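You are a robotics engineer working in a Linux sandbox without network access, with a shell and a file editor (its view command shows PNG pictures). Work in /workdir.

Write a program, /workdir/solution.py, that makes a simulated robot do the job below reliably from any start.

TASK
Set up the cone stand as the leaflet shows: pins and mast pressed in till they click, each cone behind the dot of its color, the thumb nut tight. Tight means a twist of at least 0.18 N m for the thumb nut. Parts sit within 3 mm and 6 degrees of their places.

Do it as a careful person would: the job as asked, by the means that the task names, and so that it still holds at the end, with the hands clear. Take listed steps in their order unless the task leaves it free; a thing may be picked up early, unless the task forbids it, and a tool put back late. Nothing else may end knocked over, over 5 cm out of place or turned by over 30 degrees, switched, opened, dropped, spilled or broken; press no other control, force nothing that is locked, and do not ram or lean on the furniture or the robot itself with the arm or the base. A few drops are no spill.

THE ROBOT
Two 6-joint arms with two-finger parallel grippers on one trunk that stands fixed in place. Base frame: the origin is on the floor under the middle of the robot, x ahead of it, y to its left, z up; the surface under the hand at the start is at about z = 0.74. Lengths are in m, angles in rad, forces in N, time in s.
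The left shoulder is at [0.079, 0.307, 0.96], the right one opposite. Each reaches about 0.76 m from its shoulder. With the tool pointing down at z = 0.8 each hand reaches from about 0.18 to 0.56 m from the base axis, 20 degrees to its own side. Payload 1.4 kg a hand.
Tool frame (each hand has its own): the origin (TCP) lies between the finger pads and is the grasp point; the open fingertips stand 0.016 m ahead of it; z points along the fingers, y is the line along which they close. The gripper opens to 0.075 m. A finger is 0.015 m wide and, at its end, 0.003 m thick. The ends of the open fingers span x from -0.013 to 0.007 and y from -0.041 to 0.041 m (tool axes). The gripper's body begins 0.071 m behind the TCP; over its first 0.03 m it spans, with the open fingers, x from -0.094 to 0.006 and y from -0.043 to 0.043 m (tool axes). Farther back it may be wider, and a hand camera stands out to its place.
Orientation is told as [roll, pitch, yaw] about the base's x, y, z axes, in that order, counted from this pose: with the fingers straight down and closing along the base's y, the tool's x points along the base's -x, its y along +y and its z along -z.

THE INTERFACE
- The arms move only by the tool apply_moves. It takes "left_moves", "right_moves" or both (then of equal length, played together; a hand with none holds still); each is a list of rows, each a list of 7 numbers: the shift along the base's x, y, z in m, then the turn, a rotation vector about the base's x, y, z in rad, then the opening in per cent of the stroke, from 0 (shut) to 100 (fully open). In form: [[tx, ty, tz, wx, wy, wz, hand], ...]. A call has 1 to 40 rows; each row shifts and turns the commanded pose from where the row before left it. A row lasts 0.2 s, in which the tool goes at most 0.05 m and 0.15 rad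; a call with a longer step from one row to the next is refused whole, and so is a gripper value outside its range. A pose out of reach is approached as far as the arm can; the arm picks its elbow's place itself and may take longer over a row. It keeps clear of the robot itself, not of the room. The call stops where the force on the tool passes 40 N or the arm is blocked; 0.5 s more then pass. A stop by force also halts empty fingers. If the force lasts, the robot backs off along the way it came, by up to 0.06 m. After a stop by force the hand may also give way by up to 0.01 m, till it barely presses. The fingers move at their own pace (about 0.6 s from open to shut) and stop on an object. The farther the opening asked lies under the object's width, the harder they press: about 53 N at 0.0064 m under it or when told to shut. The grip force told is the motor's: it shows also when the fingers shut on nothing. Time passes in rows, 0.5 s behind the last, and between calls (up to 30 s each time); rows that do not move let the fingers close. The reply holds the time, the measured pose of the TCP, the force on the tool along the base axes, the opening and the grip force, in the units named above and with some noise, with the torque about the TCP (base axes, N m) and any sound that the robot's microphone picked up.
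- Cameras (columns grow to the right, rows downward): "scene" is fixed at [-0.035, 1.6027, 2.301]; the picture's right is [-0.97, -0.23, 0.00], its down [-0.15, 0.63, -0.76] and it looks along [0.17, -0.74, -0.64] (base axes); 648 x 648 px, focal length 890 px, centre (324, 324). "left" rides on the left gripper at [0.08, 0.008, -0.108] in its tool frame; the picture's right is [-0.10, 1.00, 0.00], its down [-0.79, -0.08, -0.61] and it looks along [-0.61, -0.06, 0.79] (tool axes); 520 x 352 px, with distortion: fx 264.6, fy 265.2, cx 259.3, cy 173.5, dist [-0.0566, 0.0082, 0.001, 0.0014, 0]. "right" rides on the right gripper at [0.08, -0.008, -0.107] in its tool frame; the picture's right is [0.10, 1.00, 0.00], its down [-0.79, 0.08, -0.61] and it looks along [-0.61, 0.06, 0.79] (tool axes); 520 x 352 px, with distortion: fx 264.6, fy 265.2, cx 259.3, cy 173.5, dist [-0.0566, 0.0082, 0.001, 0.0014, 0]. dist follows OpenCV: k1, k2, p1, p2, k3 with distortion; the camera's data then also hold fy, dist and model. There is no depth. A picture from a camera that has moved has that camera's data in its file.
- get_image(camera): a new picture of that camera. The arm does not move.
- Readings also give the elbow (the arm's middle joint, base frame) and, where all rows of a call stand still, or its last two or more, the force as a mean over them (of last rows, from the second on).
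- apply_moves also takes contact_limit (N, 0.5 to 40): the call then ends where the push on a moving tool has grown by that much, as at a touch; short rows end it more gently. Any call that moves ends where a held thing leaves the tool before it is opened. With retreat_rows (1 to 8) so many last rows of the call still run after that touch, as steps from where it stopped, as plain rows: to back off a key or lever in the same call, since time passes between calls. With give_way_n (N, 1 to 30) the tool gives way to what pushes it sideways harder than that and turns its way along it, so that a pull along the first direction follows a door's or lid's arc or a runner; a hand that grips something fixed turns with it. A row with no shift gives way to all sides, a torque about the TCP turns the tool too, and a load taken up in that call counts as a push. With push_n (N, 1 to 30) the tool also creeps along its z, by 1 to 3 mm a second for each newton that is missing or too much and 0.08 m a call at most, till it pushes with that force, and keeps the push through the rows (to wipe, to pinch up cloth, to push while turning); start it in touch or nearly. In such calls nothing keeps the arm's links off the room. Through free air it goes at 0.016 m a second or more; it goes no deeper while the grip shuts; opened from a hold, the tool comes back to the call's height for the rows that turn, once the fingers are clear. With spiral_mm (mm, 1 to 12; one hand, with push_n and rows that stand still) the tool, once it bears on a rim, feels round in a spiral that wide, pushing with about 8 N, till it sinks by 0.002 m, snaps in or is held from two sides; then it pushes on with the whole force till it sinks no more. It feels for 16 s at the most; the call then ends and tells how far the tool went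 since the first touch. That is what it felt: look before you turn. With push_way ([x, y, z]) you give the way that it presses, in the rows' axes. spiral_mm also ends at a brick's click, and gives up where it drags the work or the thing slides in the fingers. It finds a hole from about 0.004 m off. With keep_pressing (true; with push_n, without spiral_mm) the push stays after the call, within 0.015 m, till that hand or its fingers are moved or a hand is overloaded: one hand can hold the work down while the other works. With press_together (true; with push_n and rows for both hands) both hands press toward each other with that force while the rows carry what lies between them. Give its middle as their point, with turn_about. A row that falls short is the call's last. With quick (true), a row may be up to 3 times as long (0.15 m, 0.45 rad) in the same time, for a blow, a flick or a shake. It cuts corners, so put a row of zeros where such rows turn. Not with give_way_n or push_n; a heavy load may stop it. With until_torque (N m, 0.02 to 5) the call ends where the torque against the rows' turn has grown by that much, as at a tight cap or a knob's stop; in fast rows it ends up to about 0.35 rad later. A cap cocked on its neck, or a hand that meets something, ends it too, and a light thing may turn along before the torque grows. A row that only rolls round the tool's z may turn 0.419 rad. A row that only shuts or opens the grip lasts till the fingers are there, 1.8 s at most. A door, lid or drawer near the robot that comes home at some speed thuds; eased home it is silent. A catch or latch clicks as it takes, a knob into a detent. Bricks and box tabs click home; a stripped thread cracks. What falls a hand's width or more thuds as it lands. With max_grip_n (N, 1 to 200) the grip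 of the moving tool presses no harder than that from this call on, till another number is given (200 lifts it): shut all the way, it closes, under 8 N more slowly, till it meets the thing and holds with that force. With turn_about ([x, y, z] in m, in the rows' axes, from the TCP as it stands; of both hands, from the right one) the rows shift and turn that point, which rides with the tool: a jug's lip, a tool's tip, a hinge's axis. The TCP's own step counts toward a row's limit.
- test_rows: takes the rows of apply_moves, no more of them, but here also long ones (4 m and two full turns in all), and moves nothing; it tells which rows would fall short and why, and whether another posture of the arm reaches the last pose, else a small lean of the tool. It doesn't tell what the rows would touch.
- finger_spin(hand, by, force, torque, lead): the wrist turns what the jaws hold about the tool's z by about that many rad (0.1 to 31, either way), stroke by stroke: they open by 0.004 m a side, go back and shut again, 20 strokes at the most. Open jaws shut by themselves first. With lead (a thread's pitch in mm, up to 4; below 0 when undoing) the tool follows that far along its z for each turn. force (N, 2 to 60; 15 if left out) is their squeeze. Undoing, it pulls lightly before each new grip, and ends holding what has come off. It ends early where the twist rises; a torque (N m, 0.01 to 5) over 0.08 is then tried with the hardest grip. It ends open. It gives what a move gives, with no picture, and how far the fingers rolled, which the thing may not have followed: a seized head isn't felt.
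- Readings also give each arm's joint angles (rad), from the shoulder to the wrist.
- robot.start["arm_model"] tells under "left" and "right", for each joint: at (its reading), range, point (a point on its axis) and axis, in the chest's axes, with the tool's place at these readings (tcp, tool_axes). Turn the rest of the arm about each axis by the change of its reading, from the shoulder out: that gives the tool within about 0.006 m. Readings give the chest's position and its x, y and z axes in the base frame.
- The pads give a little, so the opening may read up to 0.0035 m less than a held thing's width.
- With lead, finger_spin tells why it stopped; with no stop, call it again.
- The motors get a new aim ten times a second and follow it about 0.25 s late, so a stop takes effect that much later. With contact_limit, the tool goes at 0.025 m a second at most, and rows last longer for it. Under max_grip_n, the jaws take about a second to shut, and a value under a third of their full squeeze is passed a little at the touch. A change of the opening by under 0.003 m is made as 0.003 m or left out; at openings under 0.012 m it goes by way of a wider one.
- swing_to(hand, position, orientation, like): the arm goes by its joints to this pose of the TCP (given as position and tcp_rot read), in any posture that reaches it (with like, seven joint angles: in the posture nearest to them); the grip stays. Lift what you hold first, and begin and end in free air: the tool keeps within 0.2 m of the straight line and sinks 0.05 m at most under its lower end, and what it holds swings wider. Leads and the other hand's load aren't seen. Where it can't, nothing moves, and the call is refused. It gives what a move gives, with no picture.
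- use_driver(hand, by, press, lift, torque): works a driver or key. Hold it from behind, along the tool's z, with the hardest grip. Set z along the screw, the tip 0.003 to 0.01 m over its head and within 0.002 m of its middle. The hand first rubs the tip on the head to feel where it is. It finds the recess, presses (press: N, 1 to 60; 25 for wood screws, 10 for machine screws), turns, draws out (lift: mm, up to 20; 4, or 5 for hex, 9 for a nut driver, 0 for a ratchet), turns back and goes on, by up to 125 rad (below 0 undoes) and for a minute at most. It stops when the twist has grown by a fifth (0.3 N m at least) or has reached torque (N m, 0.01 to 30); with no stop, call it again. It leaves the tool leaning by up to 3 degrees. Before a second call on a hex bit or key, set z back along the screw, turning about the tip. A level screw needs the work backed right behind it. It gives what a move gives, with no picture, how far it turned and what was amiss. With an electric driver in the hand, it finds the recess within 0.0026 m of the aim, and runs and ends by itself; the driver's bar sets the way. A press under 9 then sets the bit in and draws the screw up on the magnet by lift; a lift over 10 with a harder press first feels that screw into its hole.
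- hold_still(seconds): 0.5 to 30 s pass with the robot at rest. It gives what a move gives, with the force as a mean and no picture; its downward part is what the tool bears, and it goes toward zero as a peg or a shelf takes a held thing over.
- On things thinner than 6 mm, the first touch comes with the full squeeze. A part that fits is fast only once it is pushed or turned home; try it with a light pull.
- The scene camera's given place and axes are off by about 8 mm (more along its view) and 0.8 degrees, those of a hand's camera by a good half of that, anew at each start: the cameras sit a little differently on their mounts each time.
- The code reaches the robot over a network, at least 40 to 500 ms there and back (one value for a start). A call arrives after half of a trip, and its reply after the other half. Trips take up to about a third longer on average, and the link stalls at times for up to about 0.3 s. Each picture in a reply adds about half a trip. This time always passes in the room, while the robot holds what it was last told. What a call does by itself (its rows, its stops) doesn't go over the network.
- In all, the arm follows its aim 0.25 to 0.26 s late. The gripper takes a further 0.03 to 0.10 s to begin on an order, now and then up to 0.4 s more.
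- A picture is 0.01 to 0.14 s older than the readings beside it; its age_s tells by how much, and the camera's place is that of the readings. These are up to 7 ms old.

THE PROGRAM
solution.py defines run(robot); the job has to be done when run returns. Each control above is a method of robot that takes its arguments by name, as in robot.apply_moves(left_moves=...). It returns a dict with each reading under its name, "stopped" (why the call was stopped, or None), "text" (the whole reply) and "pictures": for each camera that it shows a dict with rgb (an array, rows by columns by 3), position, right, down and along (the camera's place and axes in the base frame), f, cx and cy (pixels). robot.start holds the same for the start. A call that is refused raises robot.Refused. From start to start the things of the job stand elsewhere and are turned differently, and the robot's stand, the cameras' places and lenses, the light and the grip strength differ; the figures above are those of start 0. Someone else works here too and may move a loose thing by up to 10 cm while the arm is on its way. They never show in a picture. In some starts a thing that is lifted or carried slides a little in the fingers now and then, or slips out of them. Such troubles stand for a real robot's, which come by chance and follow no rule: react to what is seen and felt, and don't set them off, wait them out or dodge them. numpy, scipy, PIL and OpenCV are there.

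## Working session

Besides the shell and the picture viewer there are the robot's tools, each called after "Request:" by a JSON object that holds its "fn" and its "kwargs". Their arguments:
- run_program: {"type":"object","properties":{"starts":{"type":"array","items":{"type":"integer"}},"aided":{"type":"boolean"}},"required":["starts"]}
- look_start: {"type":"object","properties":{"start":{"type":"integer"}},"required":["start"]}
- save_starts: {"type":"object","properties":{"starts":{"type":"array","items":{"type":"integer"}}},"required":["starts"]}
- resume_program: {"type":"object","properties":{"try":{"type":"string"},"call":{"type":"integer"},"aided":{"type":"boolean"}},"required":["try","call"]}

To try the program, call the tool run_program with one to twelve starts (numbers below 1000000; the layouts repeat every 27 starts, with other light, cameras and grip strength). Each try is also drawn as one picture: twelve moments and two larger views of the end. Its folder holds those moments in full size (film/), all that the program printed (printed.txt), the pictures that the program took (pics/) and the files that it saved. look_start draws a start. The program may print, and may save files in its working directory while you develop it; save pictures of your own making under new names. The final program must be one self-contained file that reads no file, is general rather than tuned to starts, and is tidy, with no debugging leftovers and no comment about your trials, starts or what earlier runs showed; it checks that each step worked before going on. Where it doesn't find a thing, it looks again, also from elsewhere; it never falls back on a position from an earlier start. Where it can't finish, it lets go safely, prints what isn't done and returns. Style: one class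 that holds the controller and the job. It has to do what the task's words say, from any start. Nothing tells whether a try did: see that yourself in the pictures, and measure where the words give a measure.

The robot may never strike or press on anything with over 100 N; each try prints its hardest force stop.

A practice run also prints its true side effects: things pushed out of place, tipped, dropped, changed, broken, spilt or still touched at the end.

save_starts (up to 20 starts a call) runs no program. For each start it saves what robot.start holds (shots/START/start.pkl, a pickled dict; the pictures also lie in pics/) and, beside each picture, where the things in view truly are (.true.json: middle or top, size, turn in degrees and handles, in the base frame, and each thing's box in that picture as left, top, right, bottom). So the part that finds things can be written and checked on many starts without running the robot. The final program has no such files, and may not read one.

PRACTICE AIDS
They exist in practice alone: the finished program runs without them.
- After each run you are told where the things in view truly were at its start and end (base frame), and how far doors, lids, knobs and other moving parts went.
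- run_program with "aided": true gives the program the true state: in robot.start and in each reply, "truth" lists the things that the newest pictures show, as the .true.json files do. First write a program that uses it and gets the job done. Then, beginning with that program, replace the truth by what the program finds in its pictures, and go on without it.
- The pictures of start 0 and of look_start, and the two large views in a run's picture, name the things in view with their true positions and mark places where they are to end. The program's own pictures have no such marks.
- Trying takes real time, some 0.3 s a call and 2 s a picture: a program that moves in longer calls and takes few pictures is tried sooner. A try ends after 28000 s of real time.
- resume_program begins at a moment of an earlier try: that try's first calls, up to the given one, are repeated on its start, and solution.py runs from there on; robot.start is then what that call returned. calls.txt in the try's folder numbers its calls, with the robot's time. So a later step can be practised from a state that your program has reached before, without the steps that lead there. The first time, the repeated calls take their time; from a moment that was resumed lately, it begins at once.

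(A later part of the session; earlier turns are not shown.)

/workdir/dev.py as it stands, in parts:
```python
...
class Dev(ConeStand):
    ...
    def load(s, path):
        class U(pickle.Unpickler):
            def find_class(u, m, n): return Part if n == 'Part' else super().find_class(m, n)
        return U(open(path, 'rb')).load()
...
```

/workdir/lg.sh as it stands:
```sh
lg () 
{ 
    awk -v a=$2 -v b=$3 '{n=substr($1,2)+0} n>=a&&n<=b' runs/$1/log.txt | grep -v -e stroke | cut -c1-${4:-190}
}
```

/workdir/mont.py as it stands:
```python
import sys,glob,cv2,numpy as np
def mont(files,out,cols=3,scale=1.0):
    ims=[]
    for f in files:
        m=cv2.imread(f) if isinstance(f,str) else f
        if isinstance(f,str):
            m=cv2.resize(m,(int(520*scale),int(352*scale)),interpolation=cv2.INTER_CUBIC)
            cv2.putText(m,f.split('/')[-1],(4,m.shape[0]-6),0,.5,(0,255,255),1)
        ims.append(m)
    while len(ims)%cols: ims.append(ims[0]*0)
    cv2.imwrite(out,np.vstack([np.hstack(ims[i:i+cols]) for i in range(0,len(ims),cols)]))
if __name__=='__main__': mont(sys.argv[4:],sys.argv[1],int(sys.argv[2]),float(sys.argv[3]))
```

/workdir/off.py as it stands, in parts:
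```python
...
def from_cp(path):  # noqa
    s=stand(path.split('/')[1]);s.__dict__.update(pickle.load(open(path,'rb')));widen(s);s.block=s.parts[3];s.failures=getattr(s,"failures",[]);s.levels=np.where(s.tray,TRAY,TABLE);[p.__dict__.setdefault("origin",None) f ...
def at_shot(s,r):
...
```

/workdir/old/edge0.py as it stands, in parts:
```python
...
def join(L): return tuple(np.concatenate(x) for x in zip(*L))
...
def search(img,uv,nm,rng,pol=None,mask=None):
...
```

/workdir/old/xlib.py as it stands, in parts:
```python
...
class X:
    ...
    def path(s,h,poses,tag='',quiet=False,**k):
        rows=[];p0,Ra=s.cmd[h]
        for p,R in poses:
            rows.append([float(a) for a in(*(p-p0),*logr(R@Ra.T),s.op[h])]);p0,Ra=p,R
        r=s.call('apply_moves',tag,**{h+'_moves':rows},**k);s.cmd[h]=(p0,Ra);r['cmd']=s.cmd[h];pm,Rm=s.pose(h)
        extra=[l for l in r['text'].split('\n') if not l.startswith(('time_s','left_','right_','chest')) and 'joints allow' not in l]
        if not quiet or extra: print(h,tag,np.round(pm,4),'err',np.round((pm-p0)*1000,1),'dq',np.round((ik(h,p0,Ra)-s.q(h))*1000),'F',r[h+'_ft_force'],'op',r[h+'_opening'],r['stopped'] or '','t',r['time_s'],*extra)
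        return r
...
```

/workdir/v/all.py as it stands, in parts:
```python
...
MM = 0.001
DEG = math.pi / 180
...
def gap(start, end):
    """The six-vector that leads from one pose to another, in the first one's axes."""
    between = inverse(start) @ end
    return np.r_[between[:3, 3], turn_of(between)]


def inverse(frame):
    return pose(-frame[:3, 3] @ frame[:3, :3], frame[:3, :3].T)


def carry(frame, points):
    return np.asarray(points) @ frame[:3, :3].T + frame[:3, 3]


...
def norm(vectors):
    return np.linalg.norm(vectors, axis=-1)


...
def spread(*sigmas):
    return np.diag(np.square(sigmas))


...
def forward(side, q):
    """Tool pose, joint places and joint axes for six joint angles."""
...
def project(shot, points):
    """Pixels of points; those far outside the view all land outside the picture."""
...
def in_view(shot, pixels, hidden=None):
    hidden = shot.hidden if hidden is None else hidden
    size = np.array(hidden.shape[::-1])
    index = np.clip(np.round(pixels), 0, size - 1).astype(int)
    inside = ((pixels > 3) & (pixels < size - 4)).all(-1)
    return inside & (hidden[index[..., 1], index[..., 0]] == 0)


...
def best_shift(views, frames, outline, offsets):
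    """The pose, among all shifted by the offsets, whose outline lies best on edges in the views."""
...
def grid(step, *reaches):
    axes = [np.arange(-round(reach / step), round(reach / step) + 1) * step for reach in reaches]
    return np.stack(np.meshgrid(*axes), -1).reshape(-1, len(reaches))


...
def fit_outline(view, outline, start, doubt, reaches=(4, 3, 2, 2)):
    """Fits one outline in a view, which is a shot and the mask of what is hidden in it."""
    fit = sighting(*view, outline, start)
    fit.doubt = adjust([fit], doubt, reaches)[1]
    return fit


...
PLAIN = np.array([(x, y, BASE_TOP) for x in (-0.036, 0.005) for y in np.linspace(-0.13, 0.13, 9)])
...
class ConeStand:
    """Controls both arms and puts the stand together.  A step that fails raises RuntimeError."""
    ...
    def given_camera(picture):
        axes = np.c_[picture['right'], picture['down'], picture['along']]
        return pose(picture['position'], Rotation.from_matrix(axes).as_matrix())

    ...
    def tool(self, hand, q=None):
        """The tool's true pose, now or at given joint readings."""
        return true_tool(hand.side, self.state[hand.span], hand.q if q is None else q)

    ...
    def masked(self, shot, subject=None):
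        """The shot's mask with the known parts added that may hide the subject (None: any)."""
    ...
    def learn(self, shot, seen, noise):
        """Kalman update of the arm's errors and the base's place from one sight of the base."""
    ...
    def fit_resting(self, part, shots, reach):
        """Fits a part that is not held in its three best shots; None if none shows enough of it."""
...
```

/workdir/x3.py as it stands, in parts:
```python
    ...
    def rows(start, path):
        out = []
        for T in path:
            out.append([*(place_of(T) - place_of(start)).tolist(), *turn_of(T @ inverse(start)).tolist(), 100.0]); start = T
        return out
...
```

```bash
cd /workdir; for d in runs/*_start*; do n=${d##*start}; if [ $((n % 27)) = 15 ]; then echo $d $(tail -1 $d/printed.txt 2>/dev/null | cut -c1-60) $(grep -c Trouble $d/printed.txt 2>/dev/null); fi; done
```

```text
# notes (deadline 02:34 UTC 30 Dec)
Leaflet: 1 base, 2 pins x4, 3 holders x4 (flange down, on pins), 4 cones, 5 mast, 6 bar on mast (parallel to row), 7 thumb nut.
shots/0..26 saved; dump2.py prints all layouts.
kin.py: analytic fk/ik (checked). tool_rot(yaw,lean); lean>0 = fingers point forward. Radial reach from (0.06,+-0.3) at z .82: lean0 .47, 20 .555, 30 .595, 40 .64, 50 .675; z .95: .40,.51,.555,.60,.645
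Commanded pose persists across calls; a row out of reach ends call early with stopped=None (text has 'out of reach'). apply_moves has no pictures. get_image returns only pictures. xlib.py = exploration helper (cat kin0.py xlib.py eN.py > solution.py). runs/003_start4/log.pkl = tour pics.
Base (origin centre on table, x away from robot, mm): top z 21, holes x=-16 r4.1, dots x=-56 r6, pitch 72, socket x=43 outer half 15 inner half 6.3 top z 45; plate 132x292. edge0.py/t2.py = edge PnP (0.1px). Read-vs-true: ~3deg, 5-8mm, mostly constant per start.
runs/004_start6,11/log.pkl: finger pics (tag finger) + calibration poses (tag cal). Base is loose & may be moved by 'someone' early (start 11: +55mm).
Joints: backlash-like deadband mrad ~[5,14,11,11,9,8]; decaying dither (8 rows, 1.5x) gives ~0.7mm. Real time ~0.7 s per sim s, 2 starts ran in parallel.
'arm would meet the other arm' also cuts a call short (cmd pose then = where it got to).
runs/018_start15 RuntimeError: the left camera does not find the base 0
runs/029_start15 still [-2.1 -0.4 1.6 -5.7 -0.9 7.8] 0
runs/030_start42 The cone stand is set up. 2
runs/034_start150 The cone stand is set up. 1
runs/040_start258 The cone stand is set up. 3
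runs/042_start285 The cone stand is set up. 1
runs/042_start312 Not fitted: holder, cone, cone, cone, cone, mast, bar, nut 9
runs/042_start339 Not fitted: holder, cone, cone, cone, cone, mast, bar, nut 8
```

```bash
cd /workdir; ls runs/042_start339/pics | head -5; ls runs/042_start339/pics | wc -l; cat runs/042_start339/pics/$(ls runs/042_start339/pics | grep json | sed -n 10p); sed -n 418,426p runs/042_start339/calls.txt | cut -c1-200; cat shots.py | head -20
```

```text
000_left.json
000_left.png
000_right.json
000_right.png
000_scene.json
356
{"position": [0.2775, 0.3343, 1.1011], "right": [0.9607, 0.2766, -0.0213], "down": [0.22, -0.7128, 0.6659], "along": [0.169, -0.6445, -0.7457], "f": 264.6, "cx": 259.3, "cy": 173.5, "fy": 265.2, "dist": [-0.0566, 0.0082, 0.001, 0.0014, 0], "model": "radial", "age_s": 0.033}418 772.3 s get_image
419 774.2 s apply_moves
420 774.4 s get_image
421 776.0 s apply_moves
422 776.2 s get_image
423 777.5 s apply_moves
424 778.6 s apply_moves
425 781.1 s apply_moves
426 785.7 s apply_moves
import sys,pickle,cv2,numpy as np
from mont import mont
class Lazy(dict):
    def __missing__(s,k):
        if k!='rgb': raise KeyError(k)
        return (cv2.imread(s['path']) if s['path'] else cv2.imdecode(s['jpg'],1))[...,::-1].copy()
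def load(run): 
    L=pickle.load(open(f'runs/{run}/log.pkl','rb'))
    for s in L['shots']:
        if 'png' in s: s['rgb']=cv2.imdecode(s['png'],1)
    import glob,os
    fs=sorted([f for f in glob.glob(f'runs/{run}/pics/*.png') if not os.path.basename(f).startswith('000')],key=lambda f:int(os.path.basename(f).split('_')[0]))
    fs+=[None]*len(L['shots'])
    J=sum([pickle.load(open(f,'rb')) for f in sorted(glob.glob(f'runs/{run}/jpegs*.pkl'))],[])+[None]*len(fs)
    L['shots']=[Lazy(s,run=run,path=f,jpg=j) for s,f,j in zip(L['shots'],fs,J)]
    return L
if __name__=='__main__':
    L=load(sys.argv[1])['shots'];sel=eval('np.r_['+sys.argv[2]+']') if len(sys.argv)>2 else range(len(L))
    cols=int(sys.argv[3]) if len(sys.argv)>3 else 3;sc=float(sys.argv[4]) if len(sys.argv)>4 else 1
    crop=eval(sys.argv[5]) if len(sys.argv)>5 else None
```

```bash
cd /workdir; cat > t73.py <<'EOF'
from off import *
np.set_printoptions(precision=1)
for run in sorted(os.path.basename(d) for d in glob.glob('runs/'+sys.argv[1])):
    L=load(run)['shots'];rows=[]
    for r in L:
        if not r['path']: continue
        j=json.load(open(r['path'][:-3]+'json'));cam=ConeStand.given_camera(j);side=1 if r['hand']=='right' else -1
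        rows.append((r,inverse(forward(side,r['q'])[0])@cam,j['age_s'],cam))
    out=[]
    for hand in('left','right'):
        R=[x for x in rows if x[0]['hand']==hand]
        if not R: continue
        ref=R[0][1];G=np.array([gap(ref,x[1]) for x in R]);med=np.median(G,0)
        for x,g in zip(R,G):
            d=x[3][:3,:3]@(g-med)[:3]
            if norm(d)>float(sys.argv[2])*MM: out.append(f"   {x[0]['n']} {hand} {x[0]['tag']} d {d*1000} rot {(g-med)[3:]/DEG} age {x[2]} q3 {x[0]['q'][2]:.2f}")
        print(run,hand,len(R),'median dev',np.median(norm((G-med)[:,:3]))*1000)
    print('\n'.join(out))
EOF
python3 t73.py '042_start3[13][29]' 1.5
```

```text
042_start312 left 111 median dev 0.4551872412951322
042_start312 right 90 median dev 0.40331249056051793

042_start339 left 117 median dev 0.47467597572313736
042_start339 right 58 median dev 0.41082142802535204
   422 left sight holder d [2.4 0.5 3.6] rot [-0.8 -0.3 -0.2] age 0.05 q3 0.64
   453 left sight holder d [ 3.9 -0.   6.1] rot [-0.9  0.5  0.5] age 0.024 q3 0.55
   484 left sight holder d [2.9 0.  4.9] rot [-1.  -0.4 -0.3] age 0.027 q3 0.56
   504 left sight holder d [ 2.9 -1.1  5.2] rot [-0.7  0.3  0.3] age 0.034 q3 0.54
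   524 left sight holder d [ 3.  -0.4  4.3] rot [-0.7  0.3  0.6] age 0.023 q3 0.54
   50 right high_view survey d [-1.1  1.   0.3] rot [0.1 0.  0.1] age 0.04 q3 1.78
```

```bash
cd /workdir; python3 t73.py '04[012]_*' 2 | grep -v "median dev" | grep -v '^$' | head -70; python3 t73.py '042_start3[14][63]' 1.5
```

```text
   82 right measure holder d [-0.1 -0.8 -1.9] rot [ 0.3 -0.  -0.1] age 0.031 q3 1.10
   418 right measure cone d [-0.4 -0.4 -2.2] rot [0.1 0.1 0.1] age 0.041 q3 1.02
   400 right measure cone d [ 1.8 -1.  -0.7] rot [-0.  -0.1  0.3] age 0.034 q3 0.87
   543 right measure mast d [-1.9 -0.6 -0.8] rot [-0.2 -0.   0.5] age 0.038 q3 0.97
   519 right measure cone d [-1.2  1.7 -0.1] rot [ 0.2  0.1 -0.2] age 0.045 q3 1.70
   436 left sight holder d [ 3.  -0.9  4. ] rot [-0.9 -0.1 -0.2] age 0.035 q3 0.63
   448 right measure cone d [-0.3 -0.9 -4.9] rot [-0.   0.1 -0. ] age 0.025 q3 1.08
   460 right measure cone d [0.1 0.7 2.1] rot [-0.1  0.1  0. ] age 0.043 q3 1.29
   475 right measure cone d [-0.3 -0.8 -1.8] rot [ 0.1 -0.1  0.1] age 0.025 q3 1.40
   508 left sight holder d [ 1.7 -0.1  2.5] rot [-0.4  0.2  0.2] age 0.043 q3 0.65
   479 left sight holder d [1.8 0.9 1.8] rot [-0.3  0.1  0. ] age 0.028 q3 0.73
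   432 right measure cone d [ 0.5 -0.7  2.3] rot [-0.3 -0.   0. ] age 0.031 q3 1.13
   624 right sight bar d [-1.7  1.2 -0.1] rot [ 0.1  0.  -0.2] age 0.044 q3 1.91
   453 left sight holder d [-1.2  1.  -1.3] rot [0.3 0.1 0.1] age 0.038 q3 0.71
   475 left sight holder d [-1.8  0.3 -2.4] rot [ 0.3 -0.  -0.3] age 0.033 q3 0.65
   422 left sight holder d [2.4 0.5 3.6] rot [-0.8 -0.3 -0.2] age 0.05 q3 0.64
   453 left sight holder d [ 3.9 -0.   6.1] rot [-0.9  0.5  0.5] age 0.024 q3 0.55
   484 left sight holder d [2.9 0.  4.9] rot [-1.  -0.4 -0.3] age 0.027 q3 0.56
   504 left sight holder d [ 2.9 -1.1  5.2] rot [-0.7  0.3  0.3] age 0.034 q3 0.54
   524 left sight holder d [ 3.  -0.4  4.3] rot [-0.7  0.3  0.6] age 0.023 q3 0.54
   511 left sight holder d [-1.4  1.  -2.1] rot [0.3 0.1 0.2] age 0.032 q3 0.73
   533 left sight holder d [-2.7  0.7 -3.3] rot [ 0.5 -0.3 -0.2] age 0.037 q3 0.68
042_start316 left 162 median dev 0.4170502094400533
042_start316 right 136 median dev 0.4504752944557558
   453 left sight holder d [-1.2  1.  -1.3] rot [0.3 0.1 0.1] age 0.038 q3 0.71
   475 left sight holder d [-1.8  0.3 -2.4] rot [ 0.3 -0.  -0.3] age 0.033 q3 0.65
042_start343 left 179 median dev 0.46021444500461833
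042_start343 right 132 median dev 0.47848976603239535
   289 left measure pin d [-0.2  0.6 -1.5] rot [ 0.3  0.  -0.1] age 0.032 q3 1.30
   489 left sight holder d [-1.1  0.9 -1.3] rot [0.3 0.  0. ] age 0.045 q3 0.69
   511 left sight holder d [-1.4  1.  -2.1] rot [0.3 0.1 0.2] age 0.032 q3 0.73
   533 left sight holder d [-2.7  0.7 -3.3] rot [ 0.5 -0.3 -0.2] age 0.037 q3 0.68
   833 right measure bar d [ 1.4 -1.3 -0.4] rot [-0.  -0.   0.2] age 0.021 q3 2.03
```

```bash
cd /workdir; . ./lg.sh; lg 042_start343 478 600 170; lg 042_start316 430 500 170
```

```text
[481 t788] confirm holder [0.76, 0.95] [ 0.5  0.4 -0.6 -0.5  0.7 -1. ]
[481 t788]   placed True 
[481 t788] checkpoint 08_holder call 481 cpu 155
[481 t788] GRASP holder  left az 75 lean 50 follow 1 roll 0 past 0 ease 0.37 [692.1  35.9 740.1] yaw -88.6 tilt 3.8
[485 t803]   fit sight holder 1.00 d [ 8.3  6.3 -5.4] z 734.6 tilt 0.9
[487 t805]   fit sight holder 0.90 d [ 1.1 -2.  -1.1] z 733.6 tilt 1.0
[489 t807]   fit sight holder 0.28 d [ 4.1 -2.2  0.9] z 734.5 tilt 3.7
[489 t807] TROUBLE RuntimeError('the holder is not where it was') ['fit_next:2520', 'take:2125', 'hold:2114', 'grasp:2669', 'grasp:2093', 'sight:2163']
[489 t807] recover
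[503 t832]   fit find_lost holder 0.97 d [12.3 -0.6 -0.5] z 739.5 tilt 1.1
[503 t832] GRASP holder  left az 90 lean 50 follow 1 roll -9 past 0 ease 0.22 [700.3  43.4 739.5] yaw -89.7 tilt 1.1
[507 t850]   fit sight holder 0.97 d [ 1.2 -0.1 -4.7] z 734.8 tilt 1.3
[509 t852]   fit sight holder 0.84 d [-0.4 -1.6 -1.9] z 732.9 tilt 1.4
[511 t853]   fit sight holder 0.29 d [ 3.4 -2.9  0.4] z 733.3 tilt 6.6
[511 t853] TROUBLE RuntimeError('the holder is not where it was') ['fit_next:2520', 'take:2125', 'hold:2114', 'grasp:2669', 'grasp:2093', 'sight:2163']
[511 t853] recover
[525 t879]   fit find_lost holder 0.96 d [12.  -0.2 -0.1] z 739.9 tilt 0.7
[525 t879] GRASP holder  left az 45 lean 46 follow 1 roll 17 past 0 ease 0.13 [700.   43.8 739.9] yaw -89.8 tilt 0.7
[529 t897]   fit sight holder 0.95 d [ 0.2 -2.3 -6.1] z 733.8 tilt 1.5
[531 t899]   fit sight holder 0.95 d [-1.3 -3.2 -2. ] z 731.8 tilt 1.5
[533 t900]   fit sight holder 0.14 d [4.  2.  1.8] z 733.6 tilt 4.0
[533 t900] TROUBLE RuntimeError('the holder is not where it was') ['fit_next:2520', 'take:2125', 'hold:2114', 'grasp:2669', 'grasp:2093', 'sight:2163']
[533 t900] recover
[547 t926]   fit find_lost holder 0.94 d [10.5 -0.3 -0.1] z 739.9 tilt 0.3
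[547 t926] GRASP holder  left az 60 lean 50 follow 1 roll 0 past 0 ease 0.17 [702.5  43.7 739.9] yaw -90.0 tilt 0.3
[551 t944]   fit sight holder 0.99 d [-3.5 -3.7 -6.4] z 733.5 tilt 1.9
[551 t944] TROUBLE RuntimeError('there is no room to take the holder that way') ['fit_next:2520', 'take:2125', 'hold:2114', 'grasp:2669', 'grasp:2089', 'sight:2165']
[551 t944] recover
[559 t959] GRASP holder  left az 105 lean 46 follow 1 roll -17 past 0 ease 0.11 [699.1  40.  733.5] yaw -90.0 tilt 1.9
[562 t970]   fit sight holder 0.97 d [2.8 3.6 0.7] z 734.2 tilt 1.8
[564 t971]   fit sight holder 0.89 d [-0.6 -1.2 -0.9] z 733.3 tilt 2.1
[566 t973]   fit sight holder 0.20 d [ 6.7 -5.1  0.3] z 733.6 tilt 1.2
[566 t973] TROUBLE RuntimeError('the holder is not where it was') ['fit_next:2520', 'take:2125', 'hold:2114', 'grasp:2669', 'grasp:2093', 'sight:2163']
[566 t973] recover
[580 t999]   fit find_lost holder 0.99 d [13.7 -0.2  0.2] z 740.2 tilt 1.0
[580 t999] GRASP holder  left az 75 lean 50 follow 1 roll -17 past 0 ease 0.12 [701.7  43.8 740.2] yaw -89.8 tilt 1.0
[584 t1017]   fit sight holder 0.97 d [-2.1 -4.3 -6. ] z 734.2 tilt 1.8
[586 t1018]   fit sight holder 0.88 d [-0.5 -1.8 -2.2] z 732.0 tilt 1.6
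[588 t1020]   fit sight holder 0.97 d [ 1.1 -1.   0.9] z 732.9 tilt 0.8
[589 t1022]   shut 35.9
[591 t1024]    wide [0.22] [0.25] [-0.4  1.5 -6.   0.9  1.9  1. ]
[591 t1024] measure holder [0.22] marks 0/0 grip [ 0.7  4.7 -0.4  2.5 -0.9 -0.4]
[591 t1024] TROUBLE RuntimeError('the holder does not show in the fingers') ['fit_next:2520', 'take:2134', 'measure:2681', 'measure:1800']
[591 t1024] recover
[598 t1041] DELIVER holder base [ 381.  -180.8  761. ] yaw -3.6 tilt 0.0
[600 t1052]   lookouts [array([ -48.5, -285.9,  134.8])] 1.04
[433 t688] confirm holder [0.74, 0.81] [ 0.7 -0.2 -0.5  0.5  0.1  0.1]
[433 t688]   placed True 
[433 t688] checkpoint 09_holder call 433 cpu 128
[433 t688] GRASP holder  left az 75 lean 46 follow 1 roll 0 past 0 ease 0.37 [686.2  53.5 740.2] yaw -89.4 tilt 1.8
[438 t700]   fit sight holder 0.94 d [ 14.2 -11.   -6. ] z 734.2 tilt 1.2
[438 t700] TROUBLE RuntimeError('there is no room to take the holder that way') ['fit_next:2520', 'take:2125', 'hold:2114', 'grasp:2669', 'grasp:2089', 'sight:2165']
[438 t700] recover
[446 t714] GRASP holder  left az 90 lean 46 follow 1 roll -17 past 0 ease 0.14 [700.5  42.6 734.2] yaw -87.6 tilt 1.2
[449 t726]   fit sight holder 0.97 d [ 1.1 -0.9 -0.5] z 733.7 tilt 1.1
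[451 t728]   fit sight holder 0.88 d [ 1.  -0.6  0.3] z 734.0 tilt 1.0
[453 t729]   fit sight holder 0.25 d [ 3.9 -4.2  0.6] z 734.6 tilt 5.1
[453 t729] TROUBLE RuntimeError('the holder is not where it was') ['fit_next:2520', 'take:2125', 'hold:2114', 'grasp:2669', 'grasp:2093', 'sight:2163']
[453 t729] recover
[467 t754]   fit find_lost holder 1.00 d [-4.9 -1.9 -0.5] z 739.5 tilt 1.3
[467 t754] GRASP holder  left az 45 lean 46 follow 1 roll 17 past 0 ease 0.13 [699.1  42.1 739.5] yaw -90.1 tilt 1.3
[471 t773]   fit sight holder 0.84 d [ 2.2 -1.  -4.9] z 734.6 tilt 1.6
[473 t774]   fit sight holder 0.95 d [-0.4 -3.4 -1.6] z 733.0 tilt 1.3
[475 t776]   fit sight holder 0.14 d [6.4 0.2 2.5] z 735.5 tilt 4.1
[475 t776] TROUBLE RuntimeError('the holder is not where it was') ['fit_next:2520', 'take:2125', 'hold:2114', 'grasp:2669', 'grasp:2093', 'sight:2163']
[475 t776] recover
[489 t802]   fit find_lost holder 1.00 d [12.7  2.5 -0.1] z 739.9 tilt 1.5
[489 t802] GRASP holder  left az 105 lean 50 follow 1 roll -17 past 0 ease 0.15 [700.7  42.5 739.9] yaw -89.8 tilt 1.5
[493 t821]   fit sight holder 0.99 d [-0.3 -1.  -5.5] z 734.4 tilt 2.0
[495 t822]   fit sight holder 0.88 d [ 1.7  0.2 -2.8] z 731.5 tilt 2.6
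[497 t824]   fit sight holder 0.96 d [-0.4 -2.3  0.8] z 732.3 tilt 2.0
[500 t828]   shut 36.7
```

```bash
cd /workdir; cat > t74.py <<'EOF'
import re,glob,numpy as np,math
rows=[]
for f in sorted(glob.glob('runs/034_*/log.txt')+glob.glob('runs/04*/log.txt')):
    g=None;k=0
    for l in open(f):
        m=re.search(r'GRASP (\w+) (\w*) +(left|right) az (\S+) lean (\S+) .*?\[ *(\S+) +(\S+) +(\S+?) *\] yaw',l)
        if m: g=m.groups();k=0;continue
        m=re.search(r'fit sight (holder|cone) (\S+) d \[ *(\S+) +(\S+) +(\S+?) *\] z (\S+) tilt (\S+)',l)
        if m and g:
            k+=1
            if k==2 and float(m[2])>.85 and float(m[7])<2.5:
                x,y,z0=map(float,g[5:8]);z=float(m[6]);ground=748 if m[1]=='cone' else (740 if z0<744.5 else 748)
                r=math.hypot(x-60,y-(300 if g[2]=='left' else -300))
                rows.append((r,z-ground,float(g[4]),g[2]=='left',m[1]=='cone'))
R=np.array(rows)
for lo in range(150,700,50):
    s=R[(R[:,0]>=lo)&(R[:,0]<lo+50)]
    if len(s): print(lo,len(s),'median %.1f sd %.1f'%(np.median(s[:,1]),s[:,1].std()),'lean',np.median(s[:,2]),'cones',s[:,4].mean().round(1))
import pickle,types,sys
class Part: pass
sys.modules['partmod']=types.ModuleType('partmod');sys.modules['partmod'].Part=Part
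E=[];S=[]
for d in sorted(glob.glob('runs/04*')):
    c=pickle.load(open(sorted(glob.glob(d+'/cp_*'))[-1],'rb'));E+=[c['state'][:18],c['state'][18:36]];S+=[np.sqrt(np.diag(c['doubt']))[:18]]
np.set_printoptions(precision=1,suppress=True,linewidth=200);E=np.array(E)*1000
print('mean L',E[::2].mean(0));print('mean R',E[1::2].mean(0));print('sd    ',E.std(0));print('post  ',np.mean(S,0)*1000)
EOF
python3 t74.py
```

```text
150 3 median -0.6 sd 0.6 lean 12.0 cones 0.0
200 7 median -1.7 sd 1.1 lean 12.0 cones 0.0
250 26 median -0.5 sd 1.5 lean 15.0 cones 0.5
300 27 median -0.3 sd 2.1 lean 15.0 cones 0.6
350 71 median -1.1 sd 2.7 lean 12.0 cones 0.4
400 67 median -0.9 sd 1.4 lean 15.0 cones 0.6
450 41 median -1.0 sd 1.9 lean 15.0 cones 0.8
500 29 median -0.6 sd 1.3 lean 23.0 cones 0.6
550 16 median -1.2 sd 3.1 lean 30.0 cones 0.4
600 3 median -3.7 sd 3.2 lean 41.0 cones 0.0
650 20 median -6.3 sd 0.7 lean 50.0 cones 0.0
mean L [-1.6 -7.3 -9.4  0.1 -0.6 -1.3  1.1  3.6  2.3 -0.7 -0.5 -1.1 -7.2 -2.2  2.8  1.   0.2 -0.2]
mean R [ -2.7  -7.2  -0.3  -1.3   0.9 -25.4   0.8   1.4   3.   -1.1   0.5  -2.6   6.9  -2.7  -4.8   0.4   1.5  -1.7]
sd     [ 6.2  4.4  8.2 39.9 25.  39.1  0.4  1.6  2.   0.4  0.6  1.2  7.5  2.5  4.4  9.6  2.9  2.3]
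post   [ 5.9  3.6  5.   3.   1.  10.6  0.2  0.9  1.7  0.4  0.5  0.8  1.1  1.  10.5  2.8  2.8  1.2]
```

```bash
cd /workdir; cat > t75.py <<'EOF'
import re,glob,numpy as np,math,pickle
rows=[]
for f in sorted(glob.glob('runs/034_*/log.txt')+glob.glob('runs/04*/log.txt')):
    g=None;k=0;S={r['n']:r for r in pickle.load(open(f[:-3]+'pkl','rb'))['shots']}
    for l in open(f):
        m=re.search(r'GRASP (\w+) (\w*) +(left|right) az (\S+) lean (\S+) .*?\[ *(\S+) +(\S+) +(\S+?) *\] yaw',l)
        if m: g=m.groups();k=0;continue
        m=re.search(r'^\[(\d+) .*fit sight (holder|cone) (\S+) d \[ *(\S+) +(\S+) +(\S+?) *\] z (\S+) tilt (\S+)',l)
        if m and g:
            k+=1
            if float(m[3])>.8 and float(m[8])<2.5 and float(g[4])>=28:
                x,y,z0=map(float,g[5:8]);z=float(m[7]);ground=748 if m[2]=='cone' else (740 if z0<744.5 else 748)
                r=math.hypot(x-60,y-(300 if g[2]=='left' else -300))
                rows.append((r,z-ground,float(g[4]),k,*S[int(m[1])]['q'],f[5:17],m[2]))
rows.sort(key=lambda r:(r[2],round(r[0],-1),r[10],r[3]))
for r in rows:
    if r[2]>=35: print('reach %.0f dz %.1f lean %.0f k%d q'%r[:4],np.round(r[4:10],2),*r[10:])
EOF
python3 t75.py | awk 'NR%1==0' | cut -c1-120 | head -130
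```

```text
reach 366 dz -1.7 lean 35 k1 q [ 0.22 -0.05  2.5   0.06  1.59 -0.04] 034_start148 holder
reach 365 dz -2.4 lean 35 k1 q [ 0.22 -0.07  2.52  0.07  1.6  -0.02] 040_start256 holder
reach 389 dz -1.9 lean 35 k1 q [ 0.36 -0.01  2.44  0.03  1.6   0.07] 042_start316 holder
reach 532 dz -2.1 lean 35 k1 q [ 0.01  0.56  1.72  0.26  1.39 -0.08] 040_start251 holder
reach 532 dz -1.6 lean 35 k2 q [ 0.02  0.76  1.6   0.18  1.39 -0.07] 040_start251 holder
reach 532 dz -1.1 lean 35 k3 q [ 0.03  0.9   1.48  0.16  1.38 -0.08] 040_start251 holder
reach 544 dz -3.1 lean 35 k1 q [-0.35  0.72  1.44  0.53  1.23 -0.52] 040_start255 holder
reach 544 dz -3.3 lean 35 k2 q [-0.31  0.88  1.34  0.45  1.24 -0.47] 040_start255 holder
reach 544 dz -2.5 lean 35 k3 q [-0.3   1.02  1.2   0.46  1.22 -0.51] 040_start255 holder
reach 564 dz -4.9 lean 35 k1 q [-0.05  0.82  1.26  0.63  1.13 -0.79] 040_start248 holder
reach 564 dz -5.1 lean 35 k2 q [-0.    1.    1.13  0.56  1.16 -0.72] 040_start248 holder
reach 564 dz -4.1 lean 35 k3 q [ 0.03  1.13  1.01  0.53  1.19 -0.66] 040_start248 holder
reach 563 dz -4.4 lean 35 k1 q [0.12 0.66 1.57 0.31 1.64 0.06] 042_start275 holder
reach 563 dz -4.0 lean 35 k2 q [0.11 0.88 1.39 0.28 1.65 0.07] 042_start275 holder
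reach 563 dz -4.2 lean 35 k3 q [0.1  1.03 1.22 0.29 1.65 0.08] 042_start275 holder
reach 566 dz -2.3 lean 35 k1 q [-0.35  0.79  1.3   0.58  1.09 -0.8 ] 040_start259 holder
reach 566 dz -2.2 lean 35 k2 q [-0.3   0.94  1.22  0.49  1.11 -0.75] 040_start259 holder
reach 566 dz -1.9 lean 35 k3 q [-0.27  1.05  1.15  0.42  1.13 -0.68] 040_start259 holder
reach 573 dz -4.0 lean 35 k2 q [-0.38  0.89  1.34  0.32  1.51 -0.11] 041_start264 holder
reach 573 dz -3.9 lean 35 k3 q [-0.36  1.04  1.19  0.32  1.56 -0.07] 041_start264 holder
reach 570 dz -1.5 lean 35 k1 q [0.15 0.73 1.47 0.39 1.63 0.2 ] 041_start266 holder
reach 582 dz 8.1 lean 35 k1 q [0.88 0.76 1.4  0.45 1.58 0.03] 040_start257 holder
reach 582 dz 8.9 lean 35 k2 q [0.88 0.95 1.21 0.43 1.59 0.05] 040_start257 holder
reach 595 dz -3.4 lean 35 k1 q [0.18 0.79 1.32 0.44 1.82 0.32] 041_start268 holder
reach 595 dz -3.9 lean 35 k2 q [0.15 1.01 1.1  0.44 1.83 0.35] 041_start268 holder
reach 595 dz -4.1 lean 35 k3 q [0.13 1.16 0.95 0.43 1.82 0.33] 041_start268 holder
reach 417 dz -3.5 lean 36 k1 q [-0.06  0.07  2.22  0.22  1.52 -0.08] 042_start274 cone
reach 417 dz -3.2 lean 36 k2 q [-0.08  0.28  2.16  0.07  1.5  -0.09] 042_start274 cone
reach 417 dz -4.4 lean 36 k3 q [-0.07  0.44  2.09 -0.02  1.5  -0.1 ] 042_start274 cone
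reach 487 dz -0.8 lean 36 k1 q [-0.32  0.31  1.92  0.28  1.55 -0.04] 034_start150 cone
reach 487 dz -1.6 lean 36 k2 q [-0.32  0.48  1.86  0.17  1.56 -0.03] 034_start150 cone
reach 487 dz -3.5 lean 36 k3 q [-0.32  0.63  1.77  0.11  1.56 -0.01] 034_start150 cone
reach 487 dz -1.0 lean 36 k1 q [-0.33  0.31  1.92  0.28  1.55 -0.04] 040_start258 cone
reach 487 dz -1.2 lean 36 k2 q [-0.33  0.48  1.86  0.17  1.54 -0.05] 040_start258 cone
reach 487 dz -2.8 lean 36 k3 q [-0.32  0.62  1.78  0.11  1.56 -0.02] 040_start258 cone
reach 582 dz 0.1 lean 36 k1 q [-0.27  0.73  1.28  0.56  1.54 -0.02] 034_start149 cone
reach 582 dz 0.0 lean 36 k2 q [-0.28  0.88  1.18  0.51  1.55 -0.01] 034_start149 cone
reach 582 dz 0.2 lean 36 k3 q [-0.28  1.06  0.97  0.56  1.56 -0.  ] 034_start149 cone
reach 583 dz -0.8 lean 36 k1 q [-0.28  0.73  1.29  0.56  1.55 -0.02] 040_start257 cone
reach 583 dz -0.9 lean 36 k2 q [-0.28  0.89  1.16  0.52  1.55 -0.01] 040_start257 cone
reach 583 dz -0.8 lean 36 k3 q [-0.27  1.05  1.01  0.54  1.56 -0.01] 040_start257 cone
reach 613 dz -3.1 lean 41 k1 q [-0.51  0.76  1.47  0.22  1.59 -0.01] 041_start264 holder
reach 613 dz -3.7 lean 41 k2 q [-0.51  0.99  1.23  0.23  1.6  -0.  ] 041_start264 holder
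reach 613 dz -2.8 lean 41 k3 q [-0.51  1.17  1.    0.26  1.6   0.  ] 041_start264 holder
reach 617 dz -5.2 lean 41 k1 q [0.06 0.75 1.46 0.18 1.79 0.24] 040_start252 holder
reach 617 dz -4.4 lean 41 k2 q [0.04 0.96 1.26 0.16 1.79 0.22] 040_start252 holder
reach 617 dz -4.9 lean 41 k3 q [0.03 1.14 1.05 0.2  1.78 0.2 ] 040_start252 holder
reach 458 dz -2.2 lean 42 k1 q [-0.2   0.21  2.13  0.14  1.25 -0.31] 034_start137 cone
reach 458 dz -2.9 lean 42 k2 q [-0.18  0.39  2.07  0.02  1.26 -0.29] 034_start137 cone
reach 458 dz -2.6 lean 42 k3 q [-0.13  0.53  2.01 -0.08  1.31 -0.24] 034_start137 cone
reach 458 dz -1.9 lean 42 k1 q [-0.2   0.2   2.15  0.13  1.25 -0.3 ] 042_start272 cone
reach 458 dz -2.5 lean 42 k2 q [-0.17  0.39  2.08  0.01  1.27 -0.28] 042_start272 cone
reach 458 dz -3.0 lean 42 k3 q [-0.13  0.53  2.   -0.08  1.33 -0.2 ] 042_start272 cone
reach 493 dz -3.3 lean 42 k1 q [-0.19  0.32  1.97  0.16  1.24 -0.38] 041_start264 cone
reach 493 dz -3.8 lean 42 k2 q [-0.16  0.5   1.92  0.05  1.26 -0.35] 041_start264 cone
reach 493 dz -4.6 lean 42 k3 q [-0.12  0.64  1.82 -0.01  1.31 -0.29] 041_start264 cone
reach 630 dz 4.1 lean 46 k1 q [ 0.94  0.76  1.52  0.06  1.52 -0.04] 042_start285 holder
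reach 630 dz 2.8 lean 46 k2 q [ 0.94  0.96  1.3   0.09  1.54 -0.03] 042_start285 holder
reach 630 dz 4.0 lean 46 k3 q [ 0.95  1.13  1.08  0.13  1.53 -0.04] 042_start285 holder
reach 673 dz -5.8 lean 46 k1 q [0.42 0.85 1.36 0.04 1.66 0.09] 042_start316 holder
reach 677 dz -6.4 lean 46 k1 q [0.42 0.88 1.33 0.06 1.64 0.09] 034_start154 holder
reach 683 dz -4.9 lean 46 k1 q [0.1  0.93 1.3  0.06 1.76 0.75] 042_start339 holder
reach 692 dz -6.6 lean 46 k1 q [ 0.39  0.89  1.36 -0.02  1.64  0.47] 034_start154 holder
reach 692 dz -7.1 lean 46 k2 q [0.38 1.1  1.07 0.04 1.64 0.47] 034_start154 holder
reach 690 dz -6.3 lean 46 k1 q [ 0.4   0.88  1.36 -0.01  1.66  0.49] 042_start316 holder
reach 689 dz -5.4 lean 46 k1 q [ 0.38  0.89  1.35 -0.01  1.44 -0.52] 042_start316 holder
reach 690 dz -6.0 lean 46 k2 q [0.39 1.1  1.07 0.04 1.67 0.5 ] 042_start316 holder
reach 689 dz -7.0 lean 46 k2 q [ 0.38  1.12  1.03  0.07  1.43 -0.53] 042_start316 holder
reach 689 dz -6.2 lean 46 k1 q [ 0.37  0.89  1.32  0.02  1.44 -0.52] 042_start343 holder
reach 690 dz -5.8 lean 46 k1 q [0.46 0.91 1.28 0.05 1.88 0.7 ] 042_start343 holder
reach 689 dz -8.2 lean 46 k2 q [ 0.38  1.11  1.05  0.06  1.44 -0.51] 042_start343 holder
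reach 690 dz -6.7 lean 46 k2 q [0.43 1.13 1.01 0.11 1.84 0.66] 042_start343 holder
reach 664 dz -4.5 lean 50 k1 q [0.11 0.89 1.39 0.02 1.75 0.39] 042_start339 holder
reach 671 dz -4.0 lean 50 k1 q [0.12 0.88 1.4  0.02 1.77 0.4 ] 040_start258 holder
reach 671 dz -5.3 lean 50 k2 q [0.12 1.15 1.02 0.13 1.76 0.39] 040_start258 holder
reach 669 dz -4.9 lean 50 k1 q [0.12 0.92 1.35 0.04 1.75 0.39] 042_start285 holder
reach 670 dz -3.5 lean 50 k1 q [0.13 0.91 1.35 0.05 1.77 0.4 ] 042_start312 holder
reach 683 dz -4.7 lean 50 k1 q [ 0.08  0.92  1.39 -0.04  1.66  0.48] 034_start150 holder
reach 683 dz -6.1 lean 50 k2 q [0.08 1.14 1.08 0.05 1.66 0.48] 034_start150 holder
reach 683 dz -6.0 lean 50 k3 q [0.07 1.37 0.69 0.21 1.65 0.46] 034_start150 holder
reach 680 dz -4.2 lean 50 k1 q [ 0.02  0.9   1.4  -0.01  1.37 -0.52] 040_start258 holder
reach 680 dz -6.1 lean 50 k2 q [ 0.04  1.14  1.07  0.08  1.38 -0.51] 040_start258 holder
reach 680 dz -5.9 lean 50 k3 q [ 0.06  1.36  0.7   0.22  1.38 -0.51] 040_start258 holder
reach 679 dz -5.6 lean 50 k1 q [ 0.18  0.89  1.37 -0.02  1.84  0.  ] 042_start283 holder
reach 679 dz -6.3 lean 50 k2 q [ 0.16  1.14  1.05  0.04  1.83 -0.01] 042_start283 holder
reach 679 dz -7.5 lean 50 k3 q [ 0.14  1.36  0.69  0.18  1.8  -0.04] 042_start283 holder
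reach 683 dz -5.3 lean 50 k1 q [ 0.07  0.94  1.38 -0.07  1.48 -0.58] 042_start285 holder
reach 683 dz -6.3 lean 50 k2 q [ 0.08  1.15  1.08  0.    1.48 -0.57] 042_start285 holder
reach 683 dz -4.0 lean 50 k1 q [ 0.06  0.92  1.41 -0.09  1.47 -0.57] 042_start312 holder
reach 683 dz -5.9 lean 50 k2 q [ 0.08  1.15  1.06  0.04  1.49 -0.56] 042_start312 holder
reach 683 dz -6.1 lean 50 k3 q [ 0.1   1.4   0.65  0.18  1.54 -0.53] 042_start312 holder
reach 683 dz -5.3 lean 50 k1 q [ 0.04  0.93  1.38 -0.1   1.57  0.55] 042_start339 holder
reach 684 dz -4.4 lean 50 k1 q [ 0.08  0.92  1.38 -0.06  1.48 -0.56] 042_start339 holder
reach 684 dz -5.6 lean 50 k1 q [-0.02  0.94  1.33  0.04  1.19 -0.79] 042_start339 holder
reach 683 dz -6.0 lean 50 k2 q [ 0.05  1.15  1.1  -0.    1.58  0.56] 042_start339 holder
reach 684 dz -5.9 lean 50 k2 q [ 0.1   1.17  1.05  0.03  1.5  -0.55] 042_start339 holder
reach 684 dz -6.1 lean 50 k2 q [ 0.02  1.18  1.    0.1   1.23 -0.75] 042_start339 holder
reach 687 dz -4.8 lean 50 k1 q [ 0.44  0.84  1.46 -0.11  1.67  0.1 ] 041_start262 holder
reach 687 dz -6.9 lean 50 k2 q [ 0.41  1.05  1.18 -0.04  1.66  0.08] 041_start262 holder
reach 687 dz -7.5 lean 50 k3 q [0.4  1.26 0.87 0.05 1.65 0.06] 041_start262 holder
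reach 686 dz -5.6 lean 50 k1 q [ 0.43  0.86  1.39 -0.05  1.67  0.09] 042_start289 holder
reach 686 dz -7.4 lean 50 k2 q [ 0.42  1.11  1.09 -0.01  1.67  0.08] 042_start289 holder
reach 691 dz -5.6 lean 50 k1 q [ 0.5   0.9   1.37 -0.06  1.94  0.69] 042_start316 holder
reach 691 dz -7.7 lean 50 k3 q [0.42 1.31 0.81 0.06 1.84 0.6 ] 042_start316 holder
reach 687 dz -5.0 lean 50 k1 q [ 0.08  0.94  1.36 -0.07  1.49 -0.56] 042_start339 holder
reach 689 dz -4.6 lean 50 k1 q [ 0.04  0.94  1.36 -0.07  1.56  0.55] 042_start339 holder
reach 687 dz -6.6 lean 50 k2 q [ 0.09  1.17  1.04  0.04  1.49 -0.55] 042_start339 holder
reach 689 dz -6.5 lean 50 k2 q [0.05 1.18 1.02 0.04 1.57 0.56] 042_start339 holder
reach 685 dz -5.4 lean 50 k1 q [ 0.46  0.85  1.41 -0.06  1.7   0.12] 042_start343 holder
reach 690 dz -5.2 lean 50 k1 q [ 0.44  0.89  1.37 -0.06  1.78  0.39] 042_start343 holder
reach 692 dz -6.5 lean 50 k1 q [ 0.33  0.9   1.34 -0.04  1.39 -0.14] 042_start343 holder
reach 691 dz -5.8 lean 50 k1 q [ 0.31  0.87  1.41 -0.13  1.4   0.24] 042_start343 holder
reach 685 dz -6.4 lean 50 k2 q [ 0.41  1.11  1.09 -0.02  1.66  0.08] 042_start343 holder
reach 690 dz -7.1 lean 50 k2 q [0.43 1.11 1.08 0.   1.78 0.38] 042_start343 holder
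reach 691 dz -8.0 lean 50 k2 q [ 0.33  1.1   1.14 -0.08  1.39  0.24] 042_start343 holder
reach 691 dz -7.1 lean 50 k3 q [0.34 1.31 0.8  0.04 1.42 0.26] 042_start343 holder
reach 718 dz -5.8 lean 50 k1 q [ 0.46  0.93  1.35 -0.13  1.86  0.75] 041_start262 holder
reach 718 dz -7.2 lean 50 k2 q [ 0.42  1.12  1.11 -0.11  1.81  0.71] 041_start262 holder
reach 718 dz -7.0 lean 50 k3 q [0.4  1.33 0.79 0.01 1.78 0.69] 041_start262 holder
reach 674 dz -4.1 lean 54 k1 q [0.26 0.97 1.26 0.09 2.08 0.24] 034_start150 holder
reach 681 dz -4.5 lean 54 k1 q [-0.02  0.96  1.29  0.02  1.22 -0.43] 042_start339 holder
```

```bash
cd /workdir
cat > t76.py <<'EOF'
from off import *
for run in sys.argv[1:]:
    L=load(run)['shots'];s=from_cp(sorted(glob.glob(f'runs/{run}/cp_*'))[0]);out=[]
    Z={}
    for l in open(f'runs/{run}/log.txt'):
        m=re.search(r'^\[(\d+) .*fit sight holder (\S+) d .* z (\S+) tilt (\S+)',l)
        if m and float(m[2])>.85 and float(m[4])<2.6 and float(m[3])<742.5: Z[int(m[1])]=float(m[3])
    for r in L:
        if r['parts'][0]['frame'] is None: continue
        sh=at_shot(s,r);s.learn=lambda shot,seen,noise: out.append(dict(kind='base',n=r['n'],hand=r['hand'],q=r['q'],mount=r['mount'],seen=seen,noise=noise,tag=r['tag'],load=sh.hand.load and sh.hand.load.kind,state=r['state']))
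        if r['n'] in Z:
            c=[p for p in s.parts if p.kind=='holder' and p.frame is not None and not p.parent]
            p=min(c,key=lambda p:norm(carry(inverse(s.tool(sh.hand)),p.middle)[:2]));f=s.fit_resting(p,[sh],.015)
            if f and f.share>.85: out.append(dict(kind='holder',n=r['n'],hand=r['hand'],q=r['q'],mount=r['mount'],seen=inverse(sh.camera)@f.frame,state=r['state'],z=f.frame[2,3]))
            continue
        px=project(sh,carry(s.base.frame,PLAIN))
        if in_view(sh,px).sum()<6: continue
        view=(sh,s.masked(sh));start=best_shift([view],[s.base.frame],base_outline,grid(MM,.008,.008,0))
        fit=fit_outline(view,base_outline,start,spread(.004,.004,.004,.012,.012,.02))
        if fit.share>.8 and fit.hits>70: s.learn(sh,inverse(sh.camera)@fit.frame,fit.doubt)
    pickle.dump(out,open(f'v/seen_{run}.pkl','wb'));print(run,len(out),sum(o['kind']=='holder' for o in out),flush=True)
EOF
export OMP_NUM_THREADS=1 OPENBLAS_NUM_THREADS=1; time ( python3 t76.py 042_start285 042_start289 042_start316 042_start283 041_start262 041_start264 & python3 t76.py 042_start343 042_start339 040_start258 042_start310 041_start268 042_start275; wait )
```

```text
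042_start285 112 6
042_start343 163 19
042_start339 113 16
042_start289 146 7
040_start258 117 6
042_start316 140 12
042_start310 123 2
042_start283 127 6
041_start268 132 9
041_start262 156 10
042_start275 158 6
041_start264 122 6
real	1m27.943s
user	2m20.853s
sys	0m6.971s
```

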